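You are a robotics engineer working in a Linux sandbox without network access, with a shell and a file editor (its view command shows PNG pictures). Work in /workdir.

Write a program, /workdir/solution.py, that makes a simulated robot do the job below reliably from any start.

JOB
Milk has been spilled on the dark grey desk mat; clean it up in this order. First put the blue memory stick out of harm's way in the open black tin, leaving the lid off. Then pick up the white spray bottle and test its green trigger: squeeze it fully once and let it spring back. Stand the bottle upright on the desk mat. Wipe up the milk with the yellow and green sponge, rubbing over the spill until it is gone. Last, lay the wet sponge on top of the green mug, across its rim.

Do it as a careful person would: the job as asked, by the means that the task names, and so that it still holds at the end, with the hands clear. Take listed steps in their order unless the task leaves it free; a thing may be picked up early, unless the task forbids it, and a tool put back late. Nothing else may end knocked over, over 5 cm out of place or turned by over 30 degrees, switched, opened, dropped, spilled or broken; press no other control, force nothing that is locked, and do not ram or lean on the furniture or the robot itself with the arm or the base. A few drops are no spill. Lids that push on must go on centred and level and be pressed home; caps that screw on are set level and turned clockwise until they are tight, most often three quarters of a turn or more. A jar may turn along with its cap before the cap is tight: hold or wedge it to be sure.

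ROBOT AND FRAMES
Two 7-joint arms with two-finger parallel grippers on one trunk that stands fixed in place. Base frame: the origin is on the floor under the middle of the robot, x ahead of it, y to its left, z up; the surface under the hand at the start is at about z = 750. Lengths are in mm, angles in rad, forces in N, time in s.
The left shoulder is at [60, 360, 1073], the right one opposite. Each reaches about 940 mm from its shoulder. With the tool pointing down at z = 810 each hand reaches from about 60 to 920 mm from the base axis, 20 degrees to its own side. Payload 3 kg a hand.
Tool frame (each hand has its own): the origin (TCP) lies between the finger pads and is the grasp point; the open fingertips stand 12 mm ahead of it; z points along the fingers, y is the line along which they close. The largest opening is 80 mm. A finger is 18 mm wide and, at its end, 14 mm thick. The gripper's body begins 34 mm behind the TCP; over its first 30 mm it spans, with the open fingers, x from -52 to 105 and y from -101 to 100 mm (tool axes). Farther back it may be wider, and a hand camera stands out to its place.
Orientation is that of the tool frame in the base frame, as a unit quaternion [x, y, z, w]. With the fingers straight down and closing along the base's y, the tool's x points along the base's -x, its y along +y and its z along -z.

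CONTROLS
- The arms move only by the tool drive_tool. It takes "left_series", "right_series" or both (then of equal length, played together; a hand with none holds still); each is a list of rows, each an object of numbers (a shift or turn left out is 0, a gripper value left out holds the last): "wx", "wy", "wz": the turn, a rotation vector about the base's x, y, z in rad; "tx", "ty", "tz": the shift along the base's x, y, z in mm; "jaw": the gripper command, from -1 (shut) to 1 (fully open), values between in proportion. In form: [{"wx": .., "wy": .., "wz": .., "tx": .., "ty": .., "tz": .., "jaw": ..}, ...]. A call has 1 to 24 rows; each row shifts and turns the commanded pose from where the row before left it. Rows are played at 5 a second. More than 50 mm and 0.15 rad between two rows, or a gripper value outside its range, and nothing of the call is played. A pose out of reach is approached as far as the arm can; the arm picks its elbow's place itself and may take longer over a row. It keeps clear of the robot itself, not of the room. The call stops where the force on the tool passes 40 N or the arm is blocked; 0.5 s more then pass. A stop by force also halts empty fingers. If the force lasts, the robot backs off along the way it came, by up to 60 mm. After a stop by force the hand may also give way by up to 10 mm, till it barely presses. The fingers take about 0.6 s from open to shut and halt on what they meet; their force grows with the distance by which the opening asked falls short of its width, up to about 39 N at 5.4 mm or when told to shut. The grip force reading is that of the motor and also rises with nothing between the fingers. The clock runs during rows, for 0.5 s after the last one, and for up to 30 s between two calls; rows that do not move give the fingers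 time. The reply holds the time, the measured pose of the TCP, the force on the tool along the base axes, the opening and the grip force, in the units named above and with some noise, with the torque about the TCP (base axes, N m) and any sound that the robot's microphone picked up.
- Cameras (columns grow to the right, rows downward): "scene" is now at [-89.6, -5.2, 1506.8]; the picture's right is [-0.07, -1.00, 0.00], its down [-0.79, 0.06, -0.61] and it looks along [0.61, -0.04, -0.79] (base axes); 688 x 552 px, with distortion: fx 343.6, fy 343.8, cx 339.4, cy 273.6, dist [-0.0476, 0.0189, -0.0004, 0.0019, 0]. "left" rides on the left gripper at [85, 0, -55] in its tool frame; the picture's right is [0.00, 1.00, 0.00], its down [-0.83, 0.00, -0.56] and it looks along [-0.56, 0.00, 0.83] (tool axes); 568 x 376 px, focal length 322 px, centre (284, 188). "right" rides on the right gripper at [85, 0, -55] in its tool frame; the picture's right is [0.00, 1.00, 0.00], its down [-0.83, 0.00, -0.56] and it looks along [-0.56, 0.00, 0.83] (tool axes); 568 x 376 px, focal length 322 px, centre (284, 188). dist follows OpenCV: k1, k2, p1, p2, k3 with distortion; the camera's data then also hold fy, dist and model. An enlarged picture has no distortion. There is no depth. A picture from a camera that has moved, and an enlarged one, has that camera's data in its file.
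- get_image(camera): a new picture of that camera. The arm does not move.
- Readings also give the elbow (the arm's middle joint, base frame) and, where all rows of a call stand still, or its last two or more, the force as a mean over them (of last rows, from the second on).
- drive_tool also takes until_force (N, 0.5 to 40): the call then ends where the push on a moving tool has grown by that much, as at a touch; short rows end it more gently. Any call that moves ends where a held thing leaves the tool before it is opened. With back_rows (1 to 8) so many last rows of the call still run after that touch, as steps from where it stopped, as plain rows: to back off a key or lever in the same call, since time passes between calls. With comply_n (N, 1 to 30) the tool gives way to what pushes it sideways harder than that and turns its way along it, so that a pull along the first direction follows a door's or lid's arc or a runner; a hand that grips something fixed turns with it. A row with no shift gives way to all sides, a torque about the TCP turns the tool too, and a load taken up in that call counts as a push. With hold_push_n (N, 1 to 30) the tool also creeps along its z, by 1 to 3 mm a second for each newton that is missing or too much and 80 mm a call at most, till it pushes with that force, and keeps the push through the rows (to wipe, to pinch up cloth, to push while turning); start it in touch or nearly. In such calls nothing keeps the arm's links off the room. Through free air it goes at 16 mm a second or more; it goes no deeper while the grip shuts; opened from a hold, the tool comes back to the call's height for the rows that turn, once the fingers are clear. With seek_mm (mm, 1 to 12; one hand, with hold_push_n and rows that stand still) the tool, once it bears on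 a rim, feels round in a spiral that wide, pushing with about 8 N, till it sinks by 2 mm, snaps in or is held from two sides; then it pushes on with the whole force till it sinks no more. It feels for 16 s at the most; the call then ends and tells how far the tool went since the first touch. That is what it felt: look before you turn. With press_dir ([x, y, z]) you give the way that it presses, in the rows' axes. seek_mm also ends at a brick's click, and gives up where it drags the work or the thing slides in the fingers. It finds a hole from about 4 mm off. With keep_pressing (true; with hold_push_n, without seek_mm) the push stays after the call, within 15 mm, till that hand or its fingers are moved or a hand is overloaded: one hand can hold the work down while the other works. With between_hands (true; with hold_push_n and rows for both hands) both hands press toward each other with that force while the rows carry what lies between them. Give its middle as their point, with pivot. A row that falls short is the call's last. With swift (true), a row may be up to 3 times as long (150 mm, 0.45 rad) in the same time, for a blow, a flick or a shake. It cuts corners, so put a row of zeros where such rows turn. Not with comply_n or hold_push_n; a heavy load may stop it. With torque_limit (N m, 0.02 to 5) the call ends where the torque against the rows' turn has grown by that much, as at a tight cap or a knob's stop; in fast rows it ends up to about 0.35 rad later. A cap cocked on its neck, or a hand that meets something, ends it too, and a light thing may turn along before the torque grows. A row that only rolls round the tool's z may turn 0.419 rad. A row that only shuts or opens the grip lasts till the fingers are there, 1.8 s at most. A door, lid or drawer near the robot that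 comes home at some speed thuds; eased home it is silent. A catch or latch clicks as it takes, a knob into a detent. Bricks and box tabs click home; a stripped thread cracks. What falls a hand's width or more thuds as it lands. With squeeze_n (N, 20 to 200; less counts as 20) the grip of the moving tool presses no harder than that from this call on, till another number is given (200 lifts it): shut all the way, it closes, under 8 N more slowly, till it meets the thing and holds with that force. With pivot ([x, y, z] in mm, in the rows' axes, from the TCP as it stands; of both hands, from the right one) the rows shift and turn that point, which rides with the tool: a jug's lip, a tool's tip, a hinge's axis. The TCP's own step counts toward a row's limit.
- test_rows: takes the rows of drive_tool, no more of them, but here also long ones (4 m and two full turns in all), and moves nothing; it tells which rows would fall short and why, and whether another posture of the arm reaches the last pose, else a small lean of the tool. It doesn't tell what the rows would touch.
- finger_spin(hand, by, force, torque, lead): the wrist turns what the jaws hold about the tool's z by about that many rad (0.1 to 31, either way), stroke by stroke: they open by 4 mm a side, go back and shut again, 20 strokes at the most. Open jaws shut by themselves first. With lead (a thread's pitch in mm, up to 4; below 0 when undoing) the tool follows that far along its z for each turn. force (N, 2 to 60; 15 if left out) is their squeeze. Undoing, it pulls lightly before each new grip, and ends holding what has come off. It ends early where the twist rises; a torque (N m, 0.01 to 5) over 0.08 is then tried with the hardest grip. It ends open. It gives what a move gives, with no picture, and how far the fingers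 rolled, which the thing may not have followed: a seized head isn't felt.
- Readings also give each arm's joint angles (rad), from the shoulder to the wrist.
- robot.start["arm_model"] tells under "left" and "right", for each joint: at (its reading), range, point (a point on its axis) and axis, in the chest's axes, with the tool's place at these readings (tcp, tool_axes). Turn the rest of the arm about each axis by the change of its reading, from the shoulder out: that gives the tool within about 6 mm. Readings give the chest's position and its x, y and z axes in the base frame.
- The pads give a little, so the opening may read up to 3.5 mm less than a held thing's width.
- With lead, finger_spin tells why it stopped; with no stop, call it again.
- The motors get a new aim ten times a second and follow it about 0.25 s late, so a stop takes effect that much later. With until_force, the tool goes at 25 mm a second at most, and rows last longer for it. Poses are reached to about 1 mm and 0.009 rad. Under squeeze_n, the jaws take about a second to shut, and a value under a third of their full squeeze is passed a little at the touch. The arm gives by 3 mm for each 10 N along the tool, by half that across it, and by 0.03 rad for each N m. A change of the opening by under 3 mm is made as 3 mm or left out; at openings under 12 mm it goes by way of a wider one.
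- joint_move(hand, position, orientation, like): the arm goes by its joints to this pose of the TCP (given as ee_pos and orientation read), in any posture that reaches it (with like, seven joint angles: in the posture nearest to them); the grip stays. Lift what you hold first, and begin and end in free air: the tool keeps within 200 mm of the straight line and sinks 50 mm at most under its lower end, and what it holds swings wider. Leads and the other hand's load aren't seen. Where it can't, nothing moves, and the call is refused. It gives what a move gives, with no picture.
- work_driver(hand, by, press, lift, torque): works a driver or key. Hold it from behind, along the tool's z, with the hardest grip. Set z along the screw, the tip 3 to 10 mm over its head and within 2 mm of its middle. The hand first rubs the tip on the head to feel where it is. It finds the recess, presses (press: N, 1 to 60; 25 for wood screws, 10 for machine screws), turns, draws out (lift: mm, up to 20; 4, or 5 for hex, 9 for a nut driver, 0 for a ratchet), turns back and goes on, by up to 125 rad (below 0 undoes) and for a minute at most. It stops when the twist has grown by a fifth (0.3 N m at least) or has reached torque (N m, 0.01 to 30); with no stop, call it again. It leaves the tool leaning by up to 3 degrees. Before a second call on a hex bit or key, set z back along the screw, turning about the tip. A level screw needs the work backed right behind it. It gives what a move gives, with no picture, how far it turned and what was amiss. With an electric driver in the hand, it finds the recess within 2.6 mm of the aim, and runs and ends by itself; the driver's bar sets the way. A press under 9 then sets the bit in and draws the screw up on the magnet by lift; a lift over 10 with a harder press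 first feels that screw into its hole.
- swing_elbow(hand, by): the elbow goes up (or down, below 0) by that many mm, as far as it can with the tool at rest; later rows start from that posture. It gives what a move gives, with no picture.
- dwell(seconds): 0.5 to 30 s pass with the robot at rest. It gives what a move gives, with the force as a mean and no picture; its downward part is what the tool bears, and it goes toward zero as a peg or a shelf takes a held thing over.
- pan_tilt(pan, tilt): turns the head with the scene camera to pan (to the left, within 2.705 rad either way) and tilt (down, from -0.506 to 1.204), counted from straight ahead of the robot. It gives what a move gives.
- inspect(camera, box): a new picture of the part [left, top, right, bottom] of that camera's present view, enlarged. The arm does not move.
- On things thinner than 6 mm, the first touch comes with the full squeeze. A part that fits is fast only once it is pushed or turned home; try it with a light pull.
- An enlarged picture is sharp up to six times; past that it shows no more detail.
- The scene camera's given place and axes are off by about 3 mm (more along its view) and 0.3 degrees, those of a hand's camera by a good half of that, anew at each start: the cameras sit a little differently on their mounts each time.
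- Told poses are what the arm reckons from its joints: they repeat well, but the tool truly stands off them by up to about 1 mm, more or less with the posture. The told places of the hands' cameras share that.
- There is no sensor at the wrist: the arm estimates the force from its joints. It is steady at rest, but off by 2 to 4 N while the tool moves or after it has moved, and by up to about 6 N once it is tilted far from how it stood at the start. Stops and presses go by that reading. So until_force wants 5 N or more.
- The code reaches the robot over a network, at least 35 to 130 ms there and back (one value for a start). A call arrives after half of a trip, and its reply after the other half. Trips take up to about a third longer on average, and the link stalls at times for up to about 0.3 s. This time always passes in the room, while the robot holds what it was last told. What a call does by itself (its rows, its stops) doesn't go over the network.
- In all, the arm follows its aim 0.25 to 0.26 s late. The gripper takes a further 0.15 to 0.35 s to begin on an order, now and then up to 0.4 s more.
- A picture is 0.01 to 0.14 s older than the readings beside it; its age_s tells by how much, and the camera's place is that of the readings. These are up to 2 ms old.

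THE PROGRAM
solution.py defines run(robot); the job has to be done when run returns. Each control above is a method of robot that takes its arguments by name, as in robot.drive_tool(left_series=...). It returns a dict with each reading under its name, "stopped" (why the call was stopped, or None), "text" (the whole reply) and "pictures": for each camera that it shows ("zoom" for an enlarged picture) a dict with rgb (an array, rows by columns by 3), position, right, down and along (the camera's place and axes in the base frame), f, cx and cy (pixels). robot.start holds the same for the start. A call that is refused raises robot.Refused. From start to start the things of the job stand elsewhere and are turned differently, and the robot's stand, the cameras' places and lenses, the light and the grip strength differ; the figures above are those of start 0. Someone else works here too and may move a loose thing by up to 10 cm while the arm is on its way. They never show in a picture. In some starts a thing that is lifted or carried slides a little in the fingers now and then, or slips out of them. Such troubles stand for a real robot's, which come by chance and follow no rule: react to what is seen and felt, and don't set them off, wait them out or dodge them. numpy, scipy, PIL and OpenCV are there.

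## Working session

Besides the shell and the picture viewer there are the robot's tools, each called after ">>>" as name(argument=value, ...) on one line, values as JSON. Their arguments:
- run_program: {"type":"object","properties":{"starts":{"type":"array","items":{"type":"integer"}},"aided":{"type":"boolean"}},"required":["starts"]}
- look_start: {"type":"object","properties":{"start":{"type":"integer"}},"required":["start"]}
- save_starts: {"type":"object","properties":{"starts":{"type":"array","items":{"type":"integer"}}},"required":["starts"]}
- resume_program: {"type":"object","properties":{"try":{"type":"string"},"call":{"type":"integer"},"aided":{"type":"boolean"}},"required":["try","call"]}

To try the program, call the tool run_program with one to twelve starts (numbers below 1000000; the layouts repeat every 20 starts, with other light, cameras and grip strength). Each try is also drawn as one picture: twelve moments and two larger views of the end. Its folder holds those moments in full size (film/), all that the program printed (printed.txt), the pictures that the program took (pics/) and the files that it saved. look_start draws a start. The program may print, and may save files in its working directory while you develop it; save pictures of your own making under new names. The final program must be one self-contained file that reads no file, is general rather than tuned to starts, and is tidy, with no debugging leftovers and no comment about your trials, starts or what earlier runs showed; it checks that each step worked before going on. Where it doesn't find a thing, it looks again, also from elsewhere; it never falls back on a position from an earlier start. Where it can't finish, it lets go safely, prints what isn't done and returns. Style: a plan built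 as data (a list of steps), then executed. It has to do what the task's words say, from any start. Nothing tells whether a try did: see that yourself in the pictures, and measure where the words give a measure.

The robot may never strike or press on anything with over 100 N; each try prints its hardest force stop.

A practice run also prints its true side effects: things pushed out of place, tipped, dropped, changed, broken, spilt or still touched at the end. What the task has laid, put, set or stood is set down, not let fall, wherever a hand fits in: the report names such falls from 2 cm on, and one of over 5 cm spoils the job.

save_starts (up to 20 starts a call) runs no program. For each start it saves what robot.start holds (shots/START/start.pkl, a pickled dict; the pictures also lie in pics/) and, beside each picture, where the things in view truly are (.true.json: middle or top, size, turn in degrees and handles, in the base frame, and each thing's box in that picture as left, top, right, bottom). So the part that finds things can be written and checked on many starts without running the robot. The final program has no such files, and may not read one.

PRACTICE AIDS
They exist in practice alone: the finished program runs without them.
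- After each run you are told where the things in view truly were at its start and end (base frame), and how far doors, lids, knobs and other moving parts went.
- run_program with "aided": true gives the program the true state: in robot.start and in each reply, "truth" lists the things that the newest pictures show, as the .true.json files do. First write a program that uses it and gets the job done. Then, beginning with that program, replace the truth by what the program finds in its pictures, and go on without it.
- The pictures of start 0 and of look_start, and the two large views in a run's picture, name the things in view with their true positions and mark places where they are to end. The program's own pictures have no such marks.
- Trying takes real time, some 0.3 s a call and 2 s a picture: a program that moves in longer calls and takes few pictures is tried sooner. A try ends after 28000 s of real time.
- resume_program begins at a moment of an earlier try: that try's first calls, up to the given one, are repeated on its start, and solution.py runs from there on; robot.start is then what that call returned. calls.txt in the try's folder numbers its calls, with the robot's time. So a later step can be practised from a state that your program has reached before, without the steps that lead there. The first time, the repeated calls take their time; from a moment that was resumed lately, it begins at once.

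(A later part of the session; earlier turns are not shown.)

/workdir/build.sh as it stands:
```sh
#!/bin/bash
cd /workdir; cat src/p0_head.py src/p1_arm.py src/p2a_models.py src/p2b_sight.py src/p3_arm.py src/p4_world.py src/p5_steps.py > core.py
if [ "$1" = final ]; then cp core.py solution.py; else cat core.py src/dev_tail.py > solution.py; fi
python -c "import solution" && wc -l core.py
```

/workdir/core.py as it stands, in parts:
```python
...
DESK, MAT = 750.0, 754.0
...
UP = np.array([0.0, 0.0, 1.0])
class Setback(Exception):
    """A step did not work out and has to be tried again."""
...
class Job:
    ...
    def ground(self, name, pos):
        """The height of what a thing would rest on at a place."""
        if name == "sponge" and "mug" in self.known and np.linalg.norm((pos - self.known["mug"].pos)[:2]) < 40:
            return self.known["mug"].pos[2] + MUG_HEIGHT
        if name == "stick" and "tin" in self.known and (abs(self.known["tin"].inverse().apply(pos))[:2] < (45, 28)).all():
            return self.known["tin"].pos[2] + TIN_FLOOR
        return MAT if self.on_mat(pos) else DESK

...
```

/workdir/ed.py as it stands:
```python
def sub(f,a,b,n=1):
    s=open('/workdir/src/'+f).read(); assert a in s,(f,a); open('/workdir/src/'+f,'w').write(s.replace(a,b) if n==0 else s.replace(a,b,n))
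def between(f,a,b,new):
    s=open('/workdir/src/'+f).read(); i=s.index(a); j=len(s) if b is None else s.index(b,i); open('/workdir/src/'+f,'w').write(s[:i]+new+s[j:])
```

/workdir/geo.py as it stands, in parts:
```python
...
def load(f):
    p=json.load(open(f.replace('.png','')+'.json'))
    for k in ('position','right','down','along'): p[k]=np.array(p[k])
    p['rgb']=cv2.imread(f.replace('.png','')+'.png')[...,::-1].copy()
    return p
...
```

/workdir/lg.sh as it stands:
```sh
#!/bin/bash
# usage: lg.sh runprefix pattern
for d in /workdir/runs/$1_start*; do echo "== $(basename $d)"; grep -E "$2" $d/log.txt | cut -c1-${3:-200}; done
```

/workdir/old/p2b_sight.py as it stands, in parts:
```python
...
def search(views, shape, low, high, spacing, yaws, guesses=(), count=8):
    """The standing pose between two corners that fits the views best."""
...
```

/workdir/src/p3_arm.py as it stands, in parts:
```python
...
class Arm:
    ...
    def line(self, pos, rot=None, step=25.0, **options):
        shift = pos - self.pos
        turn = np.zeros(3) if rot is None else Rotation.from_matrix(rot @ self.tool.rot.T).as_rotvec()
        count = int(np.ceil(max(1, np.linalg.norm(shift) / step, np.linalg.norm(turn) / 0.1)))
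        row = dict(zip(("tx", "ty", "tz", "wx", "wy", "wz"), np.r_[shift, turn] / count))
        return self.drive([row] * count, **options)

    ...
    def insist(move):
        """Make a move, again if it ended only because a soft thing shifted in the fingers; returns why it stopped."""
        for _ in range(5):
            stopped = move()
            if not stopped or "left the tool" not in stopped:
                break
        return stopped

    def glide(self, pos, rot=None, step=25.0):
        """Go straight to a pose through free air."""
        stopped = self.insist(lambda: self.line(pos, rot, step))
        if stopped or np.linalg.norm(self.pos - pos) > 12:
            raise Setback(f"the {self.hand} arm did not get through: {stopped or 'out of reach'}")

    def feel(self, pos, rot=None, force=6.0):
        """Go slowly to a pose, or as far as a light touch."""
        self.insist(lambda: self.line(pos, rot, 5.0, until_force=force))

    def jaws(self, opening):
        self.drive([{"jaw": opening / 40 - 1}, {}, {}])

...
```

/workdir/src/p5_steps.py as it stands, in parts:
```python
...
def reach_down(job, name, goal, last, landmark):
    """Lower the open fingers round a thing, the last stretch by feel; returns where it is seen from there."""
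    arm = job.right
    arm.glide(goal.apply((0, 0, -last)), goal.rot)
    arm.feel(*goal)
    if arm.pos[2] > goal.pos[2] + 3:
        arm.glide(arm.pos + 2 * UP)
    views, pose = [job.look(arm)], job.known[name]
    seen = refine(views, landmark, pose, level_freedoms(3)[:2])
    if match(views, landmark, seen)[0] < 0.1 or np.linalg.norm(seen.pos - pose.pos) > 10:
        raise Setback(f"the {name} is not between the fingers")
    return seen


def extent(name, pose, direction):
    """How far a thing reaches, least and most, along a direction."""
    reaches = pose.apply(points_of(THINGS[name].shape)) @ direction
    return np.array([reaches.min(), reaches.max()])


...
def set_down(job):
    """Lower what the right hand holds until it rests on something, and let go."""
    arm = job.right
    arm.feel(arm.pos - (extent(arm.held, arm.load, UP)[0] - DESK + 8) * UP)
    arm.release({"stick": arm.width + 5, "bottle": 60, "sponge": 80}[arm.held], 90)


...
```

>>> run_program(starts=[1026,2029,31417,50001,77783,123456,250012,600008], aided=false)

```text
start 1026: the program ran to its end; ended at 212 s after 151 calls; force stops 1, the hardest at 40 N; side effects: none; picture: runs/020_start1026/film.png
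truly, at the start (base frame, mm): memory stick middle [598.0, -667.0, 754.0], turned 165.0 degrees; tin middle [416.0, -572.0, 758.0], turned -61.0 degrees; spray bottle middle [376.0, -438.0, 885.0], turned 5.0 degrees; spray bottle trigger middle [340.0, -442.0, 975.0], turned to -0.0 degrees (shut 0.0, open 20.0); desk mat middle [504.0, 114.0, 752.0], turned -90.0 degrees; sponge middle [550.0, -280.0, 770.0]; mug middle [594.0, -407.0, 797.0], turned 164.0 degrees; tablet plug middle [607.0, -587.0, 781.0], turned -167.0 degrees; memory stick middle [551.0, -653.0, 754.0], turned 172.0 degrees; left mouse button middle [511.0, -157.0, 781.0], slid to -0.0 (shut 0.0, open 1.0); usb hub middle [617.0, -585.0, 762.0], turned -167.0 degrees; tin lid middle [360.0, -730.0, 751.0], turned -90.0 degrees; mouse wheel middle [512.0, -171.0, 782.0], turned to -0.0 degrees (shut 0.0, open 360.0); number pad full stop key middle [550.0, -38.0, 777.0], slid to -0.0 (shut 0.0, open 4.0); number pad zero key middle [547.0, -9.0, 777.0], slid to -0.0 (shut 0.0, open 4.0); computer mouse middle [476.0, -167.0, 774.0], turned -88.0 degrees
truly, at the end (base frame, mm): memory stick middle [423.0, -578.0, 758.0], turned 30.0 degrees; tin middle [417.0, -572.0, 758.0], turned -60.0 degrees; spray bottle middle [418.0, 16.0, 889.0], turned 0.0 degrees; spray bottle trigger middle [381.0, 16.0, 979.0], turned to -0.0 degrees (shut 0.0, open 20.0); desk mat middle [504.0, 114.0, 752.0], turned -90.0 degrees; sponge middle [613.0, -411.0, 861.0]; mug middle [594.0, -407.0, 797.0], turned 164.0 degrees; system key middle [517.0, 325.0, 777.0], slid to -0.0 (shut 0.0, open 4.0); control key middle [515.0, 349.0, 777.0], slid to -0.0 (shut 0.0, open 4.0); alt key middle [519.0, 301.0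, 777.0], slid to -0.0 (shut 0.0, open 4.0); shift key middle [534.0, 341.0, 777.0], slid to -0.0 (shut 0.0, open 4.0); letter z key middle [537.0, 310.0, 777.0], slid to -0.0 (shut 0.0, open 4.0); letter x key middle [539.0, 291.0, 777.0], slid to -0.0 (shut 0.0, open 4.0); letter c key middle [541.0, 272.0, 777.0], slid to -0.0 (shut 0.0, open 4.0); space key middle [525.0, 230.0, 777.0], slid to -0.0 (shut 0.0, open 4.0); letter a key middle [555.0, 322.0, 777.0], slid to -0.0 (shut 0.0, open 4.0)
truly, parts that move: spray bottle trigger turns from 0 (shut) to 20 (open) degrees: -0 at the start, -0 to 20 on the way, -0 at the end; left mouse button slides from 0 (shut) to 1 (open) mm: -0 at the start, -0 to -0 on the way, -0 at the end; mouse wheel turns from 0 (shut) to 360 (open) degrees: -0 at the start, -0 to -0 on the way, 0 at the end; number pad full stop key slides from 0 (shut) to 4 (open) mm: -0 at the start, -0 to -0 on the way, -0 at the end; number pad zero key slides from 0 (shut) to 4 (open) mm: -0 at the start, -0 to -0 on the way, -0 at the end; space key slides from 0 (shut) to 4 (open) mm: -0 at the start, -0 to -0 on the way, -0 at the end; second alt key slides from 0 (shut) to 4 (open) mm: -0 at the start, -0 to -0 on the way, -0 at the end; letter n key slides from 0 (shut) to 4 (open) mm: -0 at the start, -0 to -0 on the way, -0 at the end
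The job is done.

start 2029: the program ran to its end; ended at 198 s after 132 calls; force stops 0; side effects: none; picture: runs/020_start2029/film.png
truly, at the start (base frame, mm): memory stick middle [648.0, -717.0, 754.0], turned 165.0 degrees; tin middle [510.0, -786.0, 758.0], turned 87.0 degrees; spray bottle middle [455.0, -566.0, 885.0], turned 171.0 degrees; spray bottle trigger middle [492.0, -572.0, 975.0], turned to -0.0 degrees (shut 0.0, open 20.0); desk mat middle [554.0, 64.0, 752.0], turned -90.0 degrees; sponge middle [600.0, -330.0, 770.0]; mug middle [627.0, -522.0, 797.0], turned 5.0 degrees; right arrow key middle [594.0, -26.0, 777.0], slid to -0.0 (shut 0.0, open 4.0); down arrow key middle [592.0, -7.0, 777.0], slid to -0.0 (shut 0.0, open 4.0); number pad zero key middle [597.0, -59.0, 777.0], slid to -0.0 (shut 0.0, open 4.0); left arrow key middle [590.0, 12.0, 777.0], slid to -0.0 (shut 0.0, open 4.0); second control key middle [588.0, 38.0, 777.0], slid to -0.0 (shut 0.0, open 4.0); number pad full stop key middle [600.0, -88.0, 777.0], slid to -0.0 (shut 0.0, open 4.0); menu key middle [586.0, 62.0, 777.0], slid to -0.0 (shut 0.0, open 4.0); up arrow key middle [611.0, -5.0, 777.0], slid to -0.0 (shut 0.0, open 4.0); number pad one key middle [615.0, -48.0, 777.0], slid to -0.0 (shut 0.0, open 4.0)
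truly, at the end (base frame, mm): memory stick middle [508.0, -777.0, 758.0], turned -3.0 degrees; tin middle [508.0, -785.0, 758.0], turned 87.0 degrees; spray bottle middle [464.0, -34.0, 889.0], turned 0.0 degrees; spray bottle trigger middle [427.0, -34.0, 979.0], turned to -0.0 degrees (shut 0.0, open 20.0); desk mat middle [554.0, 64.0, 752.0], turned -90.0 degrees; sponge middle [611.0, -522.0, 861.0]; mug middle [627.0, -522.0, 797.0], turned 5.0 degrees; system key middle [567.0, 275.0, 777.0], slid to -0.0 (shut 0.0, open 4.0); control key middle [565.0, 299.0, 777.0], slid to -0.0 (shut 0.0, open 4.0); alt key middle [569.0, 252.0, 777.0], slid to -0.0 (shut 0.0, open 4.0); shift key middle [584.0, 291.0, 777.0], slid to -0.0 (shut 0.0, open 4.0); letter z key middle [587.0, 260.0, 777.0], slid to -0.0 (shut 0.0, open 4.0); letter x key middle [589.0, 241.0, 777.0], slid to -0.0 (shut 0.0, open 4.0); letter c key middle [591.0, 222.0, 777.0], slid to -0.0 (shut 0.0, open 4.0); letter a key middle [605.0, 272.0, 777.0], slid to -0.0 (shut 0.0, open 4.0); caps lock key middle [603.0, 298.0, 777.0], slid to -0.0 (shut 0.0, open 4.0)
truly, parts that move: spray bottle trigger turns from 0 (shut) to 20 (open) degrees: -0 at the start, -0 to 20 on the way, -0 at the end; right arrow key slides from 0 (shut) to 4 (open) mm: -0 at the start, -0 to -0 on the way, -0 at the end; down arrow key slides from 0 (shut) to 4 (open) mm: -0 at the start, -0 to -0 on the way, -0 at the end; number pad zero key slides from 0 (shut) to 4 (open) mm: -0 at the start, -0 to -0 on the way, -0 at the end; left arrow key slides from 0 (shut) to 4 (open) mm: -0 at the start, -0 to -0 on the way, -0 at the end; second control key slides from 0 (shut) to 4 (open) mm: -0 at the start, -0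 to -0 on the way, -0 at the end; number pad full stop key slides from 0 (shut) to 4 (open) mm: -0 at the start, -0 to -0 on the way, -0 at the end; menu key slides from 0 (shut) to 4 (open) mm: -0 at the start, -0 to -0 on the way, -0 at the end
The job is done.

start 31417: the program ran to its end; ended at 190 s after 132 calls; force stops 0; side effects: none; picture: runs/020_start31417/film.png
truly, at the start (base frame, mm): memory stick middle [698.0, -717.0, 754.0], turned 165.0 degrees; tin middle [566.0, -594.0, 758.0], turned 29.0 degrees; spray bottle middle [496.0, -457.0, 885.0], turned 118.0 degrees; spray bottle trigger middle [513.0, -490.0, 975.0], turned to -0.0 degrees (shut 0.0, open 20.0); desk mat middle [604.0, 64.0, 752.0], turned -90.0 degrees; sponge middle [650.0, -330.0, 770.0]; mug middle [686.0, -448.0, 797.0], turned -164.0 degrees; battery pack middle [135.0, -935.0, 785.0], turned 166.0 degrees; battery pack middle [290.0, -920.0, 785.0], turned 173.0 degrees; battery pack middle [235.0, -975.0, 785.0], turned -156.0 degrees; right arrow key middle [644.0, -26.0, 777.0], slid to -0.0 (shut 0.0, open 4.0); down arrow key middle [642.0, -7.0, 777.0], slid to -0.0 (shut 0.0, open 4.0); number pad zero key middle [647.0, -59.0, 777.0], slid to -0.0 (shut 0.0, open 4.0); left arrow key middle [640.0, 12.0, 777.0], slid to -0.0 (shut 0.0, open 4.0); number pad full stop key middle [650.0, -88.0, 777.0], slid to -0.0 (shut 0.0, open 4.0); number pad one key middle [665.0, -48.0, 777.0], slid to -0.0 (shut 0.0, open 4.0)
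truly, at the end (base frame, mm): memory stick middle [560.0, -600.0, 758.0], turned -61.0 degrees; tin middle [566.0, -594.0, 758.0], turned 30.0 degrees; spray bottle middle [521.0, -34.0, 889.0], turned 0.0 degrees; spray bottle trigger middle [485.0, -34.0, 979.0], turned to -0.0 degrees (shut 0.0, open 20.0); desk mat middle [604.0, 64.0, 752.0], turned -90.0 degrees; sponge middle [705.0, -443.0, 861.0]; mug middle [686.0, -448.0, 797.0], turned -164.0 degrees; system key middle [617.0, 275.0, 777.0], slid to -0.0 (shut 0.0, open 4.0); control key middle [615.0, 299.0, 777.0], slid to -0.0 (shut 0.0, open 4.0); alt key middle [619.0, 252.0, 777.0], slid to -0.0 (shut 0.0, open 4.0); shift key middle [634.0, 291.0, 777.0], slid to -0.0 (shut 0.0, open 4.0); letter z key middle [637.0, 260.0, 777.0], slid to -0.0 (shut 0.0, open 4.0); letter x key middle [639.0, 241.0, 777.0], slid to -0.0 (shut 0.0, open 4.0); letter c key middle [641.0, 222.0, 777.0], slid to -0.0 (shut 0.0, open 4.0); space key middle [625.0, 180.0, 777.0], slid to -0.0 (shut 0.0, open 4.0); letter a key middle [655.0, 272.0, 777.0], slid to -0.0 (shut 0.0, open 4.0)
truly, parts that move: spray bottle trigger turns from 0 (shut) to 20 (open) degrees: -0 at the start, -0 to 20 on the way, -0 at the end; right arrow key slides from 0 (shut) to 4 (open) mm: -0 at the start, -0 to -0 on the way, -0 at the end; down arrow key slides from 0 (shut) to 4 (open) mm: -0 at the start, -0 to -0 on the way, -0 at the end; number pad zero key slides from 0 (shut) to 4 (open) mm: -0 at the start, -0 to -0 on the way, -0 at the end; left arrow key slides from 0 (shut) to 4 (open) mm: -0 at the start, -0 to -0 on the way, -0 at the end; number pad full stop key slides from 0 (shut) to 4 (open) mm: -0 at the start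, -0 to -0 on the way, -0 at the end; number pad one key slides from 0 (shut) to 4 (open) mm: -0 at the start, -0 to -0 on the way, -0 at the end; alt key slides from 0 (shut) to 4 (open) mm: -0 at the start, -0 to -0 on the way, -0 at the end
The job is done.

start 50001: the program ran to its end; ended at 185 s after 133 calls; force stops 0; side effects: none; picture: runs/020_start50001/film.png
truly, at the start (base frame, mm): memory stick middle [698.0, -717.0, 754.0], turned 165.0 degrees; tin middle [551.0, -604.0, 758.0], turned -30.0 degrees; spray bottle middle [470.0, -476.0, 885.0], turned 106.0 degrees; spray bottle trigger middle [480.0, -512.0, 975.0], turned to -0.0 degrees (shut 0.0, open 20.0); desk mat middle [604.0, 64.0, 752.0], turned -90.0 degrees; sponge middle [650.0, -330.0, 770.0]; mug middle [599.0, -459.0, 797.0], turned -177.0 degrees; right arrow key middle [644.0, -26.0, 777.0], slid to -0.0 (shut 0.0, open 4.0); down arrow key middle [642.0, -7.0, 777.0], slid to -0.0 (shut 0.0, open 4.0); number pad zero key middle [647.0, -59.0, 777.0], slid to -0.0 (shut 0.0, open 4.0); left arrow key middle [640.0, 12.0, 777.0], slid to -0.0 (shut 0.0, open 4.0); number pad one key middle [665.0, -48.0, 777.0], slid to -0.0 (shut 0.0, open 4.0); up arrow key middle [661.0, -5.0, 777.0], slid to -0.0 (shut 0.0, open 4.0); number pad full stop key middle [650.0, -88.0, 777.0], slid to -0.0 (shut 0.0, open 4.0); number pad two key middle [667.0, -67.0, 777.0], slid to -0.0 (shut 0.0, open 4.0); second control key middle [638.0, 38.0, 777.0], slid to -0.0 (shut 0.0, open 4.0)
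truly, at the end (base frame, mm): memory stick middle [560.0, -606.0, 758.0], turned 60.0 degrees; tin middle [552.0, -603.0, 758.0], turned -29.0 degrees; spray bottle middle [522.0, -31.0, 889.0], turned 0.0 degrees; spray bottle trigger middle [485.0, -31.0, 979.0], turned to -0.0 degrees (shut 0.0, open 20.0); desk mat middle [604.0, 64.0, 752.0], turned -90.0 degrees; sponge middle [619.0, -459.0, 861.0]; mug middle [599.0, -459.0, 797.0], turned -177.0 degrees; system key middle [617.0, 275.0, 777.0], slid to -0.0 (shut 0.0, open 4.0); control key middle [615.0, 299.0, 777.0], slid to -0.0 (shut 0.0, open 4.0); alt key middle [619.0, 252.0, 777.0], slid to -0.0 (shut 0.0, open 4.0); shift key middle [634.0, 291.0, 777.0], slid to -0.0 (shut 0.0, open 4.0); letter z key middle [637.0, 260.0, 777.0], slid to -0.0 (shut 0.0, open 4.0); letter x key middle [639.0, 241.0, 777.0], slid to -0.0 (shut 0.0, open 4.0); letter c key middle [641.0, 222.0, 777.0], slid to -0.0 (shut 0.0, open 4.0); caps lock key middle [653.0, 298.0, 777.0], slid to -0.0 (shut 0.0, open 4.0); letter a key middle [655.0, 272.0, 777.0], slid to -0.0 (shut 0.0, open 4.0)
truly, parts that move: spray bottle trigger turns from 0 (shut) to 20 (open) degrees: -0 at the start, -0 to 20 on the way, -0 at the end; right arrow key slides from 0 (shut) to 4 (open) mm: -0 at the start, -0 to -0 on the way, -0 at the end; down arrow key slides from 0 (shut) to 4 (open) mm: -0 at the start, -0 to -0 on the way, -0 at the end; number pad zero key slides from 0 (shut) to 4 (open) mm: -0 at the start, -0 to -0 on the way, -0 at the end; left arrow key slides from 0 (shut) to 4 (open) mm: -0 at the start, -0 to -0 on the way, -0 at the end; number pad one key slides from 0 (shut) to 4 (open) mm: -0 at the start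, -0 to -0 on the way, -0 at the end; up arrow key slides from 0 (shut) to 4 (open) mm: -0 at the start, -0 to -0 on the way, -0 at the end; number pad full stop key slides from 0 (shut) to 4 (open) mm: -0 at the start, -0 to -0 on the way, -0 at the end
The job is done.

start 77783: the program ran to its end; ended at 191 s after 133 calls; force stops 0; side effects: none; picture: runs/020_start77783/film.png
truly, at the start (base frame, mm): memory stick middle [748.0, -667.0, 754.0], turned 165.0 degrees; tin middle [591.0, -737.0, 758.0], turned 120.0 degrees; spray bottle middle [543.0, -479.0, 885.0], turned -30.0 degrees; spray bottle trigger middle [511.0, -460.0, 975.0], turned to -0.0 degrees (shut 0.0, open 20.0); desk mat middle [654.0, 114.0, 752.0], turned -90.0 degrees; sponge middle [700.0, -280.0, 770.0]; mug middle [729.0, -391.0, 797.0], turned -172.0 degrees; tin lid middle [510.0, -730.0, 751.0], turned -90.0 degrees; computer mouse middle [626.0, -167.0, 774.0], turned -88.0 degrees; left mouse button middle [661.0, -157.0, 781.0], slid to -0.0 (shut 0.0, open 1.0); mouse wheel middle [662.0, -171.0, 782.0], turned to -0.0 degrees (shut 0.0, open 360.0); right mouse button middle [662.0, -185.0, 779.0], slid to -0.0 (shut 0.0, open 1.0); number pad full stop key middle [700.0, -38.0, 777.0], slid to -0.0 (shut 0.0, open 4.0); number pad zero key middle [697.0, -9.0, 777.0], slid to -0.0 (shut 0.0, open 4.0); number pad enter key middle [711.0, -56.0, 777.0], slid to -0.0 (shut 0.0, open 4.0); right arrow key middle [694.0, 24.0, 777.0], slid to -0.0 (shut 0.0, open 4.0)
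truly, at the end (base frame, mm): memory stick middle [595.0, -739.0, 758.0], turned -153.0 degrees; tin middle [593.0, -736.0, 758.0], turned 119.0 degrees; spray bottle middle [564.0, 13.0, 889.0], turned 0.0 degrees; spray bottle trigger middle [527.0, 13.0, 979.0], turned to -0.0 degrees (shut 0.0, open 20.0); desk mat middle [654.0, 114.0, 752.0], turned -90.0 degrees; sponge middle [750.0, -391.0, 861.0]; mug middle [729.0, -391.0, 797.0], turned -172.0 degrees; system key middle [667.0, 325.0, 777.0], slid to -0.0 (shut 0.0, open 4.0); control key middle [665.0, 349.0, 777.0], slid to -0.0 (shut 0.0, open 4.0); alt key middle [669.0, 302.0, 777.0], slid to -0.0 (shut 0.0, open 4.0); shift key middle [684.0, 341.0, 777.0], slid to -0.0 (shut 0.0, open 4.0); letter z key middle [687.0, 310.0, 777.0], slid to -0.0 (shut 0.0, open 4.0); letter x key middle [689.0, 291.0, 777.0], slid to -0.0 (shut 0.0, open 4.0); letter c key middle [691.0, 272.0, 777.0], slid to -0.0 (shut 0.0, open 4.0); space key middle [675.0, 230.0, 777.0], slid to -0.0 (shut 0.0, open 4.0); letter a key middle [705.0, 322.0, 777.0], slid to -0.0 (shut 0.0, open 4.0)
truly, parts that move: spray bottle trigger turns from 0 (shut) to 20 (open) degrees: -0 at the start, -0 to 20 on the way, -0 at the end; left mouse button slides from 0 (shut) to 1 (open) mm: -0 at the start, -0 to -0 on the way, -0 at the end; mouse wheel turns from 0 (shut) to 360 (open) degrees: -0 at the start, -0 to -0 on the way, 0 at the end; right mouse button slides from 0 (shut) to 1 (open) mm: -0 at the start, -0 to -0 on the way, -0 at the end; number pad full stop key slides from 0 (shut) to 4 (open) mm: -0 at the start, -0 to -0 on the way, -0 at the end; number pad zero key slides from 0 (shut) to 4 (open) mm: -0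 at the start, -0 to -0 on the way, -0 at the end; number pad enter key slides from 0 (shut) to 4 (open) mm: -0 at the start, -0 to -0 on the way, -0 at the end; right arrow key slides from 0 (shut) to 4 (open) mm: -0 at the start, -0 to -0 on the way, -0 at the end
The job is done.

start 123456: the program ran to its end; ended at 193 s after 134 calls; force stops 0; side effects: none; picture: runs/020_start123456/film.png
truly, at the start (base frame, mm): memory stick middle [648.0, -667.0, 754.0], turned 165.0 degrees; tin middle [434.0, -626.0, 758.0], turned 43.0 degrees; spray bottle middle [438.0, -471.0, 885.0], turned -53.0 degrees; spray bottle trigger middle [416.0, -442.0, 975.0], turned to -0.0 degrees (shut 0.0, open 20.0); desk mat middle [554.0, 114.0, 752.0], turned -90.0 degrees; sponge middle [600.0, -280.0, 770.0]; mug middle [650.0, -444.0, 797.0], turned -176.0 degrees; left mouse button middle [561.0, -157.0, 781.0], slid to -0.0 (shut 0.0, open 1.0); mouse wheel middle [562.0, -171.0, 782.0], turned to -0.0 degrees (shut 0.0, open 360.0); computer mouse middle [526.0, -167.0, 774.0], turned -88.0 degrees; right mouse button middle [562.0, -185.0, 779.0], slid to -0.0 (shut 0.0, open 1.0); number pad full stop key middle [600.0, -38.0, 777.0], slid to -0.0 (shut 0.0, open 4.0); number pad enter key middle [611.0, -56.0, 777.0], slid to -0.0 (shut 0.0, open 4.0); number pad zero key middle [597.0, -9.0, 777.0], slid to -0.0 (shut 0.0, open 4.0); number pad three key middle [619.0, -36.0, 777.0], slid to -0.0 (shut 0.0, open 4.0); number pad two key middle [617.0, -17.0, 777.0], slid to -0.0 (shut 0.0, open 4.0)
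truly, at the end (base frame, mm): memory stick middle [434.0, -627.0, 758.0], turned 133.0 degrees; tin middle [434.0, -626.0, 758.0], turned 43.0 degrees; spray bottle middle [467.0, 16.0, 889.0], turned 0.0 degrees; spray bottle trigger middle [430.0, 15.0, 979.0], turned to -0.0 degrees (shut 0.0, open 20.0); desk mat middle [554.0, 114.0, 752.0], turned -90.0 degrees; sponge middle [668.0, -443.0, 861.0]; mug middle [650.0, -444.0, 797.0], turned -175.0 degrees; system key middle [567.0, 325.0, 777.0], slid to -0.0 (shut 0.0, open 4.0); control key middle [565.0, 349.0, 777.0], slid to -0.0 (shut 0.0, open 4.0); alt key middle [569.0, 302.0, 777.0], slid to -0.0 (shut 0.0, open 4.0); shift key middle [584.0, 341.0, 777.0], slid to -0.0 (shut 0.0, open 4.0); letter z key middle [587.0, 310.0, 777.0], slid to -0.0 (shut 0.0, open 4.0); letter x key middle [589.0, 291.0, 777.0], slid to -0.0 (shut 0.0, open 4.0); letter c key middle [591.0, 272.0, 777.0], slid to -0.0 (shut 0.0, open 4.0); space key middle [575.0, 230.0, 777.0], slid to -0.0 (shut 0.0, open 4.0); letter a key middle [605.0, 322.0, 777.0], slid to -0.0 (shut 0.0, open 4.0)
truly, parts that move: spray bottle trigger turns from 0 (shut) to 20 (open) degrees: -0 at the start, -0 to 20 on the way, -0 at the end; left mouse button slides from 0 (shut) to 1 (open) mm: -0 at the start, -0 to -0 on the way, -0 at the end; mouse wheel turns from 0 (shut) to 360 (open) degrees: -0 at the start, -0 to -0 on the way, 0 at the end; right mouse button slides from 0 (shut) to 1 (open) mm: -0 at the start, -0 to -0 on the way, -0 at the end; number pad full stop key slides from 0 (shut) to 4 (open) mm: -0 at the start, -0 to -0 on the way, -0 at the end; number pad enter key slides from 0 (shut) to 4 (open) mm: -0 at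 the start, -0 to -0 on the way, -0 at the end; number pad zero key slides from 0 (shut) to 4 (open) mm: -0 at the start, -0 to -0 on the way, -0 at the end; number pad three key slides from 0 (shut) to 4 (open) mm: -0 at the start, -0 to -0 on the way, -0 at the end
The job is done.

start 250012: the program ran to its end; ended at 195 s after 133 calls; force stops 0; side effects: none; picture: runs/020_start250012/film.png
truly, at the start (base frame, mm): memory stick middle [648.0, -667.0, 754.0], turned 165.0 degrees; tin middle [517.0, -624.0, 758.0], turned 23.0 degrees; spray bottle middle [482.0, -442.0, 885.0], turned 131.0 degrees; spray bottle trigger middle [506.0, -469.0, 975.0], turned to -0.0 degrees (shut 0.0, open 20.0); desk mat middle [554.0, 114.0, 752.0], turned -90.0 degrees; sponge middle [600.0, -280.0, 770.0]; mug middle [665.0, -413.0, 797.0], turned 10.0 degrees; tablet plug middle [657.0, -587.0, 781.0], turned -167.0 degrees; number pad zero key middle [597.0, -9.0, 777.0], slid to -0.0 (shut 0.0, open 4.0); number pad full stop key middle [600.0, -38.0, 777.0], slid to -0.0 (shut 0.0, open 4.0); tin lid middle [410.0, -730.0, 751.0], turned -90.0 degrees; memory stick middle [601.0, -653.0, 754.0], turned 172.0 degrees; right arrow key middle [594.0, 24.0, 777.0], slid to -0.0 (shut 0.0, open 4.0); number pad enter key middle [611.0, -56.0, 777.0], slid to -0.0 (shut 0.0, open 4.0); down arrow key middle [592.0, 43.0, 777.0], slid to -0.0 (shut 0.0, open 4.0); number pad two key middle [617.0, -17.0, 777.0], slid to -0.0 (shut 0.0, open 4.0)
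truly, at the end (base frame, mm): memory stick middle [514.0, -626.0, 758.0], turned 113.0 degrees; tin middle [517.0, -625.0, 758.0], turned 23.0 degrees; spray bottle middle [464.0, 17.0, 889.0], turned 0.0 degrees; spray bottle trigger middle [428.0, 17.0, 979.0], turned to -0.0 degrees (shut 0.0, open 20.0); desk mat middle [554.0, 114.0, 752.0], turned -90.0 degrees; sponge middle [647.0, -416.0, 861.0]; mug middle [665.0, -413.0, 797.0], turned 10.0 degrees; system key middle [567.0, 325.0, 777.0], slid to -0.0 (shut 0.0, open 4.0); control key middle [565.0, 349.0, 777.0], slid to -0.0 (shut 0.0, open 4.0); alt key middle [569.0, 302.0, 777.0], slid to -0.0 (shut 0.0, open 4.0); shift key middle [584.0, 341.0, 777.0], slid to -0.0 (shut 0.0, open 4.0); letter z key middle [587.0, 310.0, 777.0], slid to -0.0 (shut 0.0, open 4.0); letter x key middle [589.0, 291.0, 777.0], slid to -0.0 (shut 0.0, open 4.0); letter c key middle [591.0, 272.0, 777.0], slid to -0.0 (shut 0.0, open 4.0); space key middle [575.0, 230.0, 777.0], slid to -0.0 (shut 0.0, open 4.0); letter a key middle [605.0, 322.0, 777.0], slid to -0.0 (shut 0.0, open 4.0)
truly, parts that move: spray bottle trigger turns from 0 (shut) to 20 (open) degrees: -0 at the start, -0 to 20 on the way, -0 at the end; number pad zero key slides from 0 (shut) to 4 (open) mm: -0 at the start, -0 to -0 on the way, -0 at the end; number pad full stop key slides from 0 (shut) to 4 (open) mm: -0 at the start, -0 to -0 on the way, -0 at the end; right arrow key slides from 0 (shut) to 4 (open) mm: -0 at the start, -0 to -0 on the way, -0 at the end; number pad enter key slides from 0 (shut) to 4 (open) mm: -0 at the start, -0 to -0 on the way, -0 at the end; down arrow key slides from 0 (shut) to 4 (open) mm: -0 at the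 start, -0 to -0 on the way, -0 at the end; number pad two key slides from 0 (shut) to 4 (open) mm: -0 at the start, -0 to -0 on the way, -0 at the end; space key slides from 0 (shut) to 4 (open) mm: -0 at the start, -0 to -0 on the way, -0 at the end
The job is done.

start 600008: the program ran to its end; ended at 204 s after 134 calls; force stops 0; side effects: none; picture: runs/020_start600008/film.png
truly, at the start (base frame, mm): memory stick middle [648.0, -667.0, 754.0], turned 165.0 degrees; tin middle [496.0, -575.0, 758.0], turned -146.0 degrees; spray bottle middle [474.0, -431.0, 885.0], turned -20.0 degrees; spray bottle trigger middle [439.0, -419.0, 975.0], turned to -0.0 degrees (shut 0.0, open 20.0); desk mat middle [554.0, 114.0, 752.0], turned -90.0 degrees; sponge middle [600.0, -280.0, 770.0]; mug middle [666.0, -423.0, 797.0], turned 90.0 degrees; battery pack middle [240.0, -870.0, 785.0], turned 173.0 degrees; battery pack middle [185.0, -925.0, 785.0], turned -156.0 degrees; tin lid middle [410.0, -730.0, 751.0], turned -90.0 degrees; number pad zero key middle [597.0, -9.0, 777.0], slid to -0.0 (shut 0.0, open 4.0); number pad full stop key middle [600.0, -38.0, 777.0], slid to -0.0 (shut 0.0, open 4.0); right arrow key middle [594.0, 24.0, 777.0], slid to -0.0 (shut 0.0, open 4.0); number pad enter key middle [611.0, -56.0, 777.0], slid to -0.0 (shut 0.0, open 4.0); number pad two key middle [617.0, -17.0, 777.0], slid to -0.0 (shut 0.0, open 4.0); down arrow key middle [592.0, 43.0, 777.0], slid to -0.0 (shut 0.0, open 4.0)
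truly, at the end (base frame, mm): memory stick middle [499.0, -575.0, 758.0], turned -57.0 degrees; tin middle [497.0, -576.0, 758.0], turned -146.0 degrees; spray bottle middle [461.0, 16.0, 889.0], turned 0.0 degrees; spray bottle trigger middle [425.0, 16.0, 979.0], turned to -0.0 degrees (shut 0.0, open 20.0); desk mat middle [554.0, 114.0, 752.0], turned -90.0 degrees; sponge middle [665.0, -441.0, 861.0]; mug middle [666.0, -423.0, 797.0], turned 90.0 degrees; system key middle [567.0, 325.0, 777.0], slid to -0.0 (shut 0.0, open 4.0); control key middle [565.0, 349.0, 777.0], slid to -0.0 (shut 0.0, open 4.0); alt key middle [569.0, 301.0, 777.0], slid to -0.0 (shut 0.0, open 4.0); shift key middle [584.0, 341.0, 777.0], slid to -0.0 (shut 0.0, open 4.0); letter z key middle [587.0, 310.0, 777.0], slid to -0.0 (shut 0.0, open 4.0); letter x key middle [589.0, 291.0, 777.0], slid to -0.0 (shut 0.0, open 4.0); letter c key middle [591.0, 272.0, 777.0], slid to -0.0 (shut 0.0, open 4.0); space key middle [575.0, 230.0, 777.0], slid to -0.0 (shut 0.0, open 4.0); letter a key middle [605.0, 322.0, 777.0], slid to -0.0 (shut 0.0, open 4.0)
truly, parts that move: spray bottle trigger turns from 0 (shut) to 20 (open) degrees: -0 at the start, -0 to 20 on the way, -0 at the end; number pad zero key slides from 0 (shut) to 4 (open) mm: -0 at the start, -0 to -0 on the way, -0 at the end; number pad full stop key slides from 0 (shut) to 4 (open) mm: -0 at the start, -0 to -0 on the way, -0 at the end; right arrow key slides from 0 (shut) to 4 (open) mm: -0 at the start, -0 to -0 on the way, -0 at the end; number pad enter key slides from 0 (shut) to 4 (open) mm: -0 at the start, -0 to -0 on the way, -0 at the end; number pad two key slides from 0 (shut) to 4 (open) mm: -0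 at the start, -0 to -0 on the way, -0 at the end; down arrow key slides from 0 (shut) to 4 (open) mm: -0 at the start, -0 to -0 on the way, -0 at the end; space key slides from 0 (shut) to 4 (open) mm: -0 at the start, -0 to -0 on the way, -0 at the end
The job is done.
```

```bash
cd /workdir && ./lg.sh 020 'SETBACK|MOVED|CRASH|NOTFOUND|SOUND|STOP' 170; echo; cut -c1-170 runs/020_start1026/log.txt | sed -n 1,75p
```

```text
== 020_start1026
 40 STOP drive_tool stopped in row 6 (right hand): the force on the tool passed  [ 429.  -594.2  767.7] 17.1 41.8
 54 STOP drive_tool stopped in row 7 (right hand): the force on the tool changed [ 378.1 -438.5 1015.5] 69.6 0.0
 59 STOP drive_tool stopped in row 5 (right hand): the held thing left the tool; [ 378.4 -438.3 1059.1] 0.0 32.3
 59 SETBACK the bottle slipped out of the fingers
 98 STOP drive_tool stopped in row 10 (right hand): the force on the tool change [ 421.3   16.6 1004. ] 24.0 42.4
== 020_start123456
 41 STOP drive_tool stopped in row 6 (right hand): the force on the tool changed [ 445.6 -616.2  767.6] 17.2 26.6
 80 STOP drive_tool stopped in row 9 (right hand): the force on the tool changed [ 472.6   15.3 1005.1] 24.2 26.7
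 95 STOP drive_tool stopped in row 3 (right hand): the held thing left the tool; [ 603.5 -281.   778.3] 35.1 8.3
== 020_start2029
 80 STOP drive_tool stopped in row 10 (right hand): the force on the tool change [ 476.7  -32.4 1004.1] 24.0 25.7
== 020_start250012
 41 STOP drive_tool stopped in row 6 (right hand): the force on the tool changed [ 527.1 -620.9  766.9] 17.2 30.8
 80 STOP drive_tool stopped in row 10 (right hand): the force on the tool change [ 467.8   17.4 1004.3] 24.1 31.2
== 020_start31417
 79 STOP drive_tool stopped in row 10 (right hand): the force on the tool change [ 524.   -34.6 1004.9] 23.9 43.8
 94 STOP drive_tool stopped in row 1 (right hand): the held thing left the tool; [ 653.  -330.5  778.3] 32.0 10.4
== 020_start50001
 79 STOP drive_tool stopped in row 9 (right hand): the force on the tool changed [ 522.6  -31.6 1004.1] 24.0 38.1
== 020_start600008
 41 STOP drive_tool stopped in row 6 (right hand): the force on the tool changed [ 485.3 -582.5  769. ] 16.7 31.2
 80 STOP drive_tool stopped in row 10 (right hand): the force on the tool change [ 471.7   15.8 1004.3] 23.9 30.8
== 020_start77783
 80 STOP drive_tool stopped in row 10 (right hand): the force on the tool change [ 570.5   12.9 1004.7] 24.0 32.0

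  0 ===== look_round 0.0 cpu 0
 12 corner [ 314.8 -329.9    0. ] ev 0.93 18489 
 12 choose [0] [ 344.8 -553.9 1150. ] z [   0.    0. -100.] room 112 [-0.6 -0.7 -0.   2.5 -0.   1.3 -0.6]
 16 corner [ 314.  -329.2    0. ] ev 0.62 16086 
 16 corner [ 314.4 -330.6    0. ] ev 0.93 18908 
 16 find bottle None ev 1.06 25439 [ 379.2 -437.2  750. ] -175  
 16 find mug None ev 0.75 18125 [ 614.  -410.4  750. ] 17  
 16 find sponge None ev 0.82 8217 [ 550.4 -277.4  770. ] 90  
 16 find tin None ev 0.75 14739 [ 415.8 -571.1  750. ] 119  
 16 find stick None ev 0.65 1466 [ 595.4 -666.7  759. ] 76 SIDE 
 18 corner [ 313.7 -328.9    0. ] ev 0.94 18080 
 18 milk 554 899 [58. 26.] [116.  94.]
 18 ===== stow_stick 22.4 cpu 7
 19 choose [5] [ 599.  -652.1  764. ] z [   0.    0. -100.] room 25 [-0.5  0.5 -0.   2.   0.   0.7 -1.8]
 24 find stick 30 ev 0.92 1055 [ 597.2 -669.1  754. ] 75  
 29 down stick [-0.2 -0.5 -0.8] ev 0.86 910 grip at [15.   1.5 10. ]
 31 take stick 17.1 41.7
 32 choose [37] [ 428.  -593.   767.8] z [ -8.5  15.2 -98.5] room 48 [ 0.2  0.3 -0.8  2.5  0.5  0.7  0.1]
 37 find tin 30 ev 0.74 7377 [ 416.7 -572.8  750. ] 119  
 40 STOP drive_tool stopped in row 6 (right hand): the force on the tool passed  [ 429.  -594.2  767.7] 17.1 41.8
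 40 release stick [ 429.  -594.2  767.7] [ 421.6 -581.   761.2] [2.6, 1.4, 0.0]
 44 find tin 10 ev 0.76 8754 [ 418.  -572.5  750. ] 120  
 44 find stick 30 ev 0.95 1060 [ 423.4 -579.4  758. ] -60  
 44 ===== squeeze_trigger 54.4 cpu 10
 45 choose [0] [ 379.2 -437.2 1000. ] z [   0.    0. -100.] room 247 [-0.2 -0.7 -0.   2.7 -0.   1.2 -0.3]
 51 find bottle 30 ev 1.17 5726 [ 378.2 -438.4  750. ] -175  
 54 STOP drive_tool stopped in row 7 (right hand): the force on the tool changed [ 378.1 -438.5 1015.5] 69.6 0.0
 56 down bottle [ 0.1 -0.2 17.6] ev 2.84 309 grip at [  0.   0. 250.]
 58 take bottle 24.0 42.1
 59 STOP drive_tool stopped in row 5 (right hand): the held thing left the tool; [ 378.4 -438.3 1059.1] 0.0 32.3
 59 SETBACK the bottle slipped out of the fingers
 61 choose [0] [ 344.  -553.2 1150. ] z [   0.    0. -100.] room 112 [-0.6 -0.7  0.   2.5  0.   1.3 -0.6]
 65 find bottle None ev 1.06 25193 [ 378.4 -439.7  750. ] -176  
 65 find mug None ev 0.80 17668 [ 613.9 -409.7  750. ] 3  
 65 find sponge None ev 0.83 8628 [ 550.6 -277.1  770. ] 90  
 66 choose [0] [ 378.4 -439.7 1000. ] z [   0.    0. -100.] room 247 [-0.2 -0.7  0.   2.7  0.   1.2 -0.3]
 70 find bottle 30 ev 1.18 5721 [ 377.8 -441.   750. ] -175  
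 74 down bottle [0.4 0.4 0.2] ev 2.79 329 grip at [  0.   0. 250.]
 76 take bottle 24.0 42.0
 78 load right bottle ev 2.61 830 shift [0.  0.  0.1] turn [0. 0. 0.]  head 
 78 route [  43.3  -12.4 1046.2] -168 [  31.9  202.9 1045.8] -165 [ 107.3  346.  1041.9] -180
 82 load right bottle ev 2.63 834 shift [0.  0.  0.2] turn [0. 0. 0.]  head 
 87 load left bottle ev 1.40 2672 shift [ 5.6 -0.  -1.1] turn [-0.  -1.2  0. ]  head 
 91 ===== release_trigger 120.7 cpu 15
 91 squeeze 50.1 25.3 [-4.7, 2.0, 1.6] [3.0, -0.3, -6.8] [ 0.  -0.1  0.8  2.2  0.1  1.   0.8]
 95 load left bottle ev 1.31 2200 shift [ 5.5 -0.  -1.9] turn [-0. -1.  0.]  head 
 97 ===== stand_bottle 127.1 cpu 16
 98 STOP drive_tool stopped in row 10 (right hand): the force on the tool change [ 421.3   16.6 1004. ] 24.0 42.4
 98 release bottle [ 421.3   16.6 1004. ] [420.   16.6 754.2] [1.0, -0.8, -5.7]
101 find bottle 20 ev 1.23 5736 [419.6  16.2 754. ] 180  
101 ===== wipe_milk 132.7 cpu 16
102 choose [0] [ 550.6 -277.1  778. ] z [   0.    0. -100.] room 73 [ 0.2  0.2 -0.   2.4  0.   0.6  1.7]
108 find sponge 30 ev 0.94 6113 [ 554. -279.  770.] -90  
112 down sponge [-0.1 -0.1  0.1] ev 0.98 5138 grip at [0. 0. 8.]
114 take sponge 33.0 10.2
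115 choose [0] [ 564.  -269.2  860. ] z [   0.    0. -100.] room 47 [ 0.2  0.3 -0.   2.4  0.   0.5  1.8]
118 corner [ 314.1 -329.     0. ] ev 0.94 18042 
118 milk 561 903 [58. 26.] [116.  94.]
118 choose [0] [ 400.  -269.5  775.8] z [   0.    0. -100.] room 19 [ 0.3  0.   0.   2.9 -0.   0.2  1.8]
131 choose [0] [ 564.  -269.2  860. ] z [   0.    0. -100.] room 47 [ 0.2  0.3 -0.   2.4  0.   0.5  1.8]
134 corner [ 314.4 -329.2    0. ] ev 0.94 18085 
134 milk 561 0
134 ===== lay_sponge 191.4 cpu 19
134 choose [5] [ 614.1 -409.8  869.3] z [   0.    0. -100.] room 48 [-0.1  0.1  0.   2.2 -0.   0.8  0.4]
140 find mug 30 ev 0.47 12310 [ 611.4 -411.6  750. ] -47  
143 release sponge [ 611.8 -411.6  869.4] [ 611.5 -411.5  860.1] [0.1, -0.4, 2.6]
146 find sponge 20 ev 0.97 6152 [ 612.8 -409.4  861. ] -30  
146 ===== stand_back 206.3 cpu 21
147 choose [0] [ 344.  -553.2 1150. ] z [   0.    0. -100.] room 137 [-0.6 -0.7  0.   2.5  0.   1.3 -0.6]
151 find bottle None ev 1.04 10041 [418.1  17.8 754. ] 180  
151 find mug None ev 0.85 8492 [ 613.4 -408.9  750. ] -20  
151 find sponge None ev 0.88 10961 [ 614.1 -409.4  861. ] -31  
151 find tin None ev 0.75 15768 [ 417.9 -571.3  750. ] -60  
151 find stick None ev 0.84 2107 [ 424.  -578.6  758. ] -61  
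151 END 212.3 cal [[-1.0, 0.1, -1.5], [-0.9, -0.1, -1.4], [-1.0, 0.9, -1.6], [-1.0, 0.2, -1.5], [-1.0, 0.3, -1.5]] left [[-0.9, -0.2, -1.4], [-0.8, -0.4, -1.3], [-0.9, -0
```

View /workdir/runs/020_start1026/film.png

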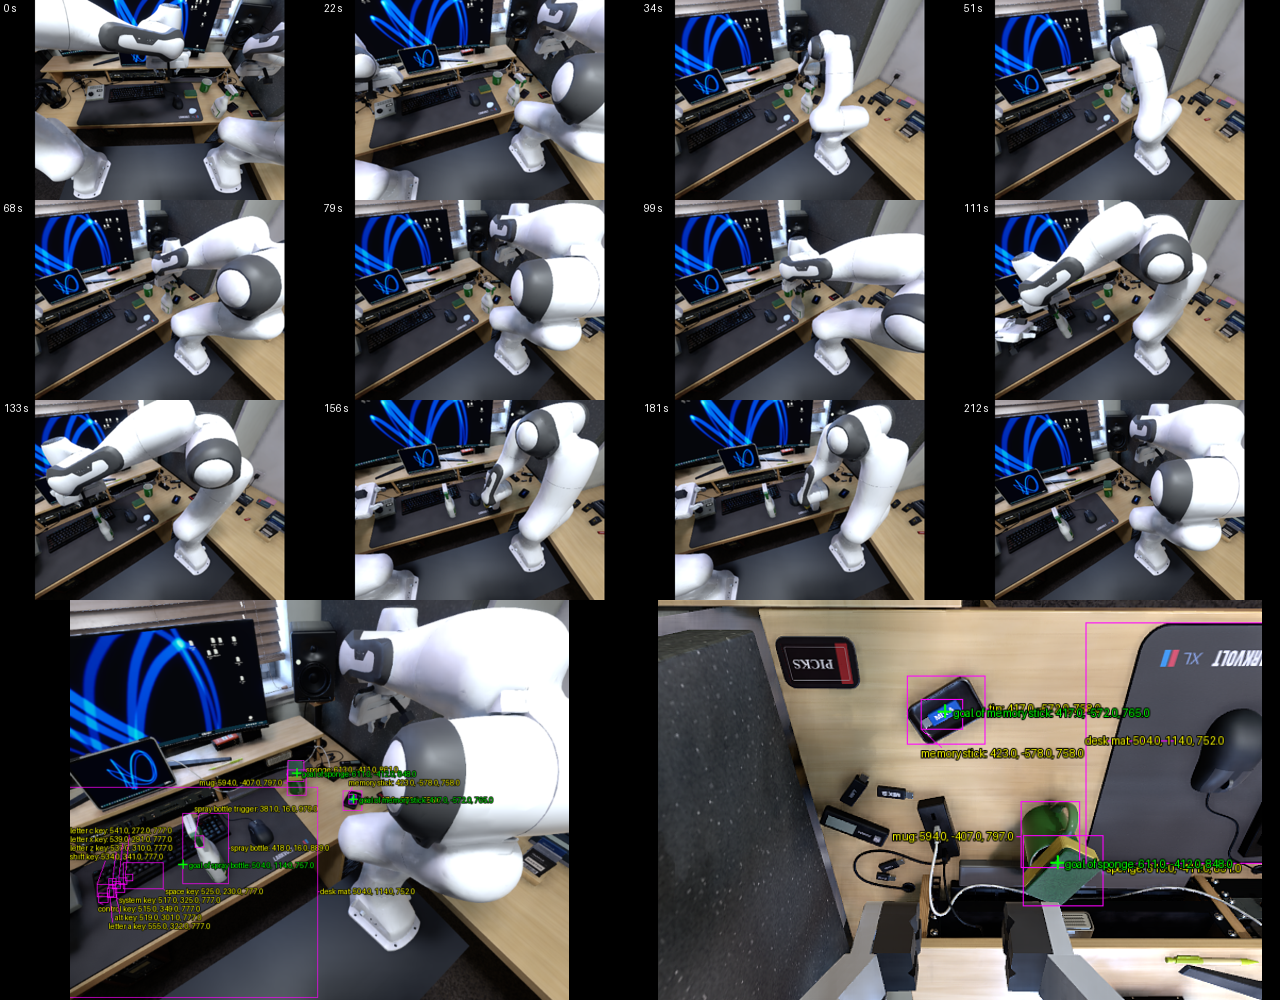

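```bash
cd /workdir && grep -h " down " runs/01[6-9]*/log.txt runs/020*/log.txt | python3 -c "
import sys,re
for l in sys.stdin:
    m=re.search(r'\[(.*?)\]',l); a=[float(x) for x in m.group(1).split()]
    if abs(a[2])>1.2: print(l.strip())
"; grep -h -E "STOP" runs/01[79]*/log.txt | cut -c5-80 | sed 's/row [0-9]*//' | sort | uniq -c; grep -h "release bottle" runs/01[79]*/log.txt runs/020*/log.txt | awk '{print $(NF-3)}' | sort | tr '\n' ' '
python - <<'E'
from ed import *
between('p3_arm.py','    def feel(','    def jaws(','''    def feel(self, pos, rot=None):
        """Go slowly to a pose, or as far as a light touch; one that comes early has to be felt twice."""
        for _ in range(6):
            start = self.pos
            touched = self.insist(lambda: self.line(pos, rot, 3.0, until_force=6.0))
            if not touched or min(np.linalg.norm(self.pos - end) for end in (start, pos)) < 4:
                break

''')
sub('p5_steps.py','''    if arm.pos[2] > goal.pos[2] + 3:
        arm.glide(arm.pos + 2 * UP)
''','''    if np.linalg.norm(arm.pos - goal.pos) > 4.5:
        raise Setback(f"the fingers met something on their way down to the {name}")
''')
sub('p5_steps.py','''    arm.feel(arm.pos - (extent(arm.held, arm.load, UP)[0] - DESK + 8) * UP)
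''','''    height = extent(arm.held, arm.load, UP)[0] - job.ground(arm.held, arm.load.pos)
    arm.feel(arm.pos - (height + 3) * UP)
''')
E
./build.sh
```

```text
56 down bottle [ 0.1 -0.2 17.6] ev 2.84 309 grip at [  0.   0. 250.]
      3 STOP drive_tool stopped in  (left hand): the held thing left the tool; 
     18 STOP drive_tool stopped in  (right hand): the force on the tool change
      8 STOP drive_tool stopped in  (right hand): the force on the tool changed
      5 STOP drive_tool stopped in  (right hand): the held thing left the tool;
752.1] 752.5] 753.3] 753.3] 753.5] 753.8] 753.9] 754.2] 754.3] 754.3] 754.4] 754.5] 754.6] 754.6] 754.7] 754.9] 754.9] 754.9] 755.1] 755.2] 755.3] 755.5] 755.5] 755.7] ] ] ] 1256 core.py
```

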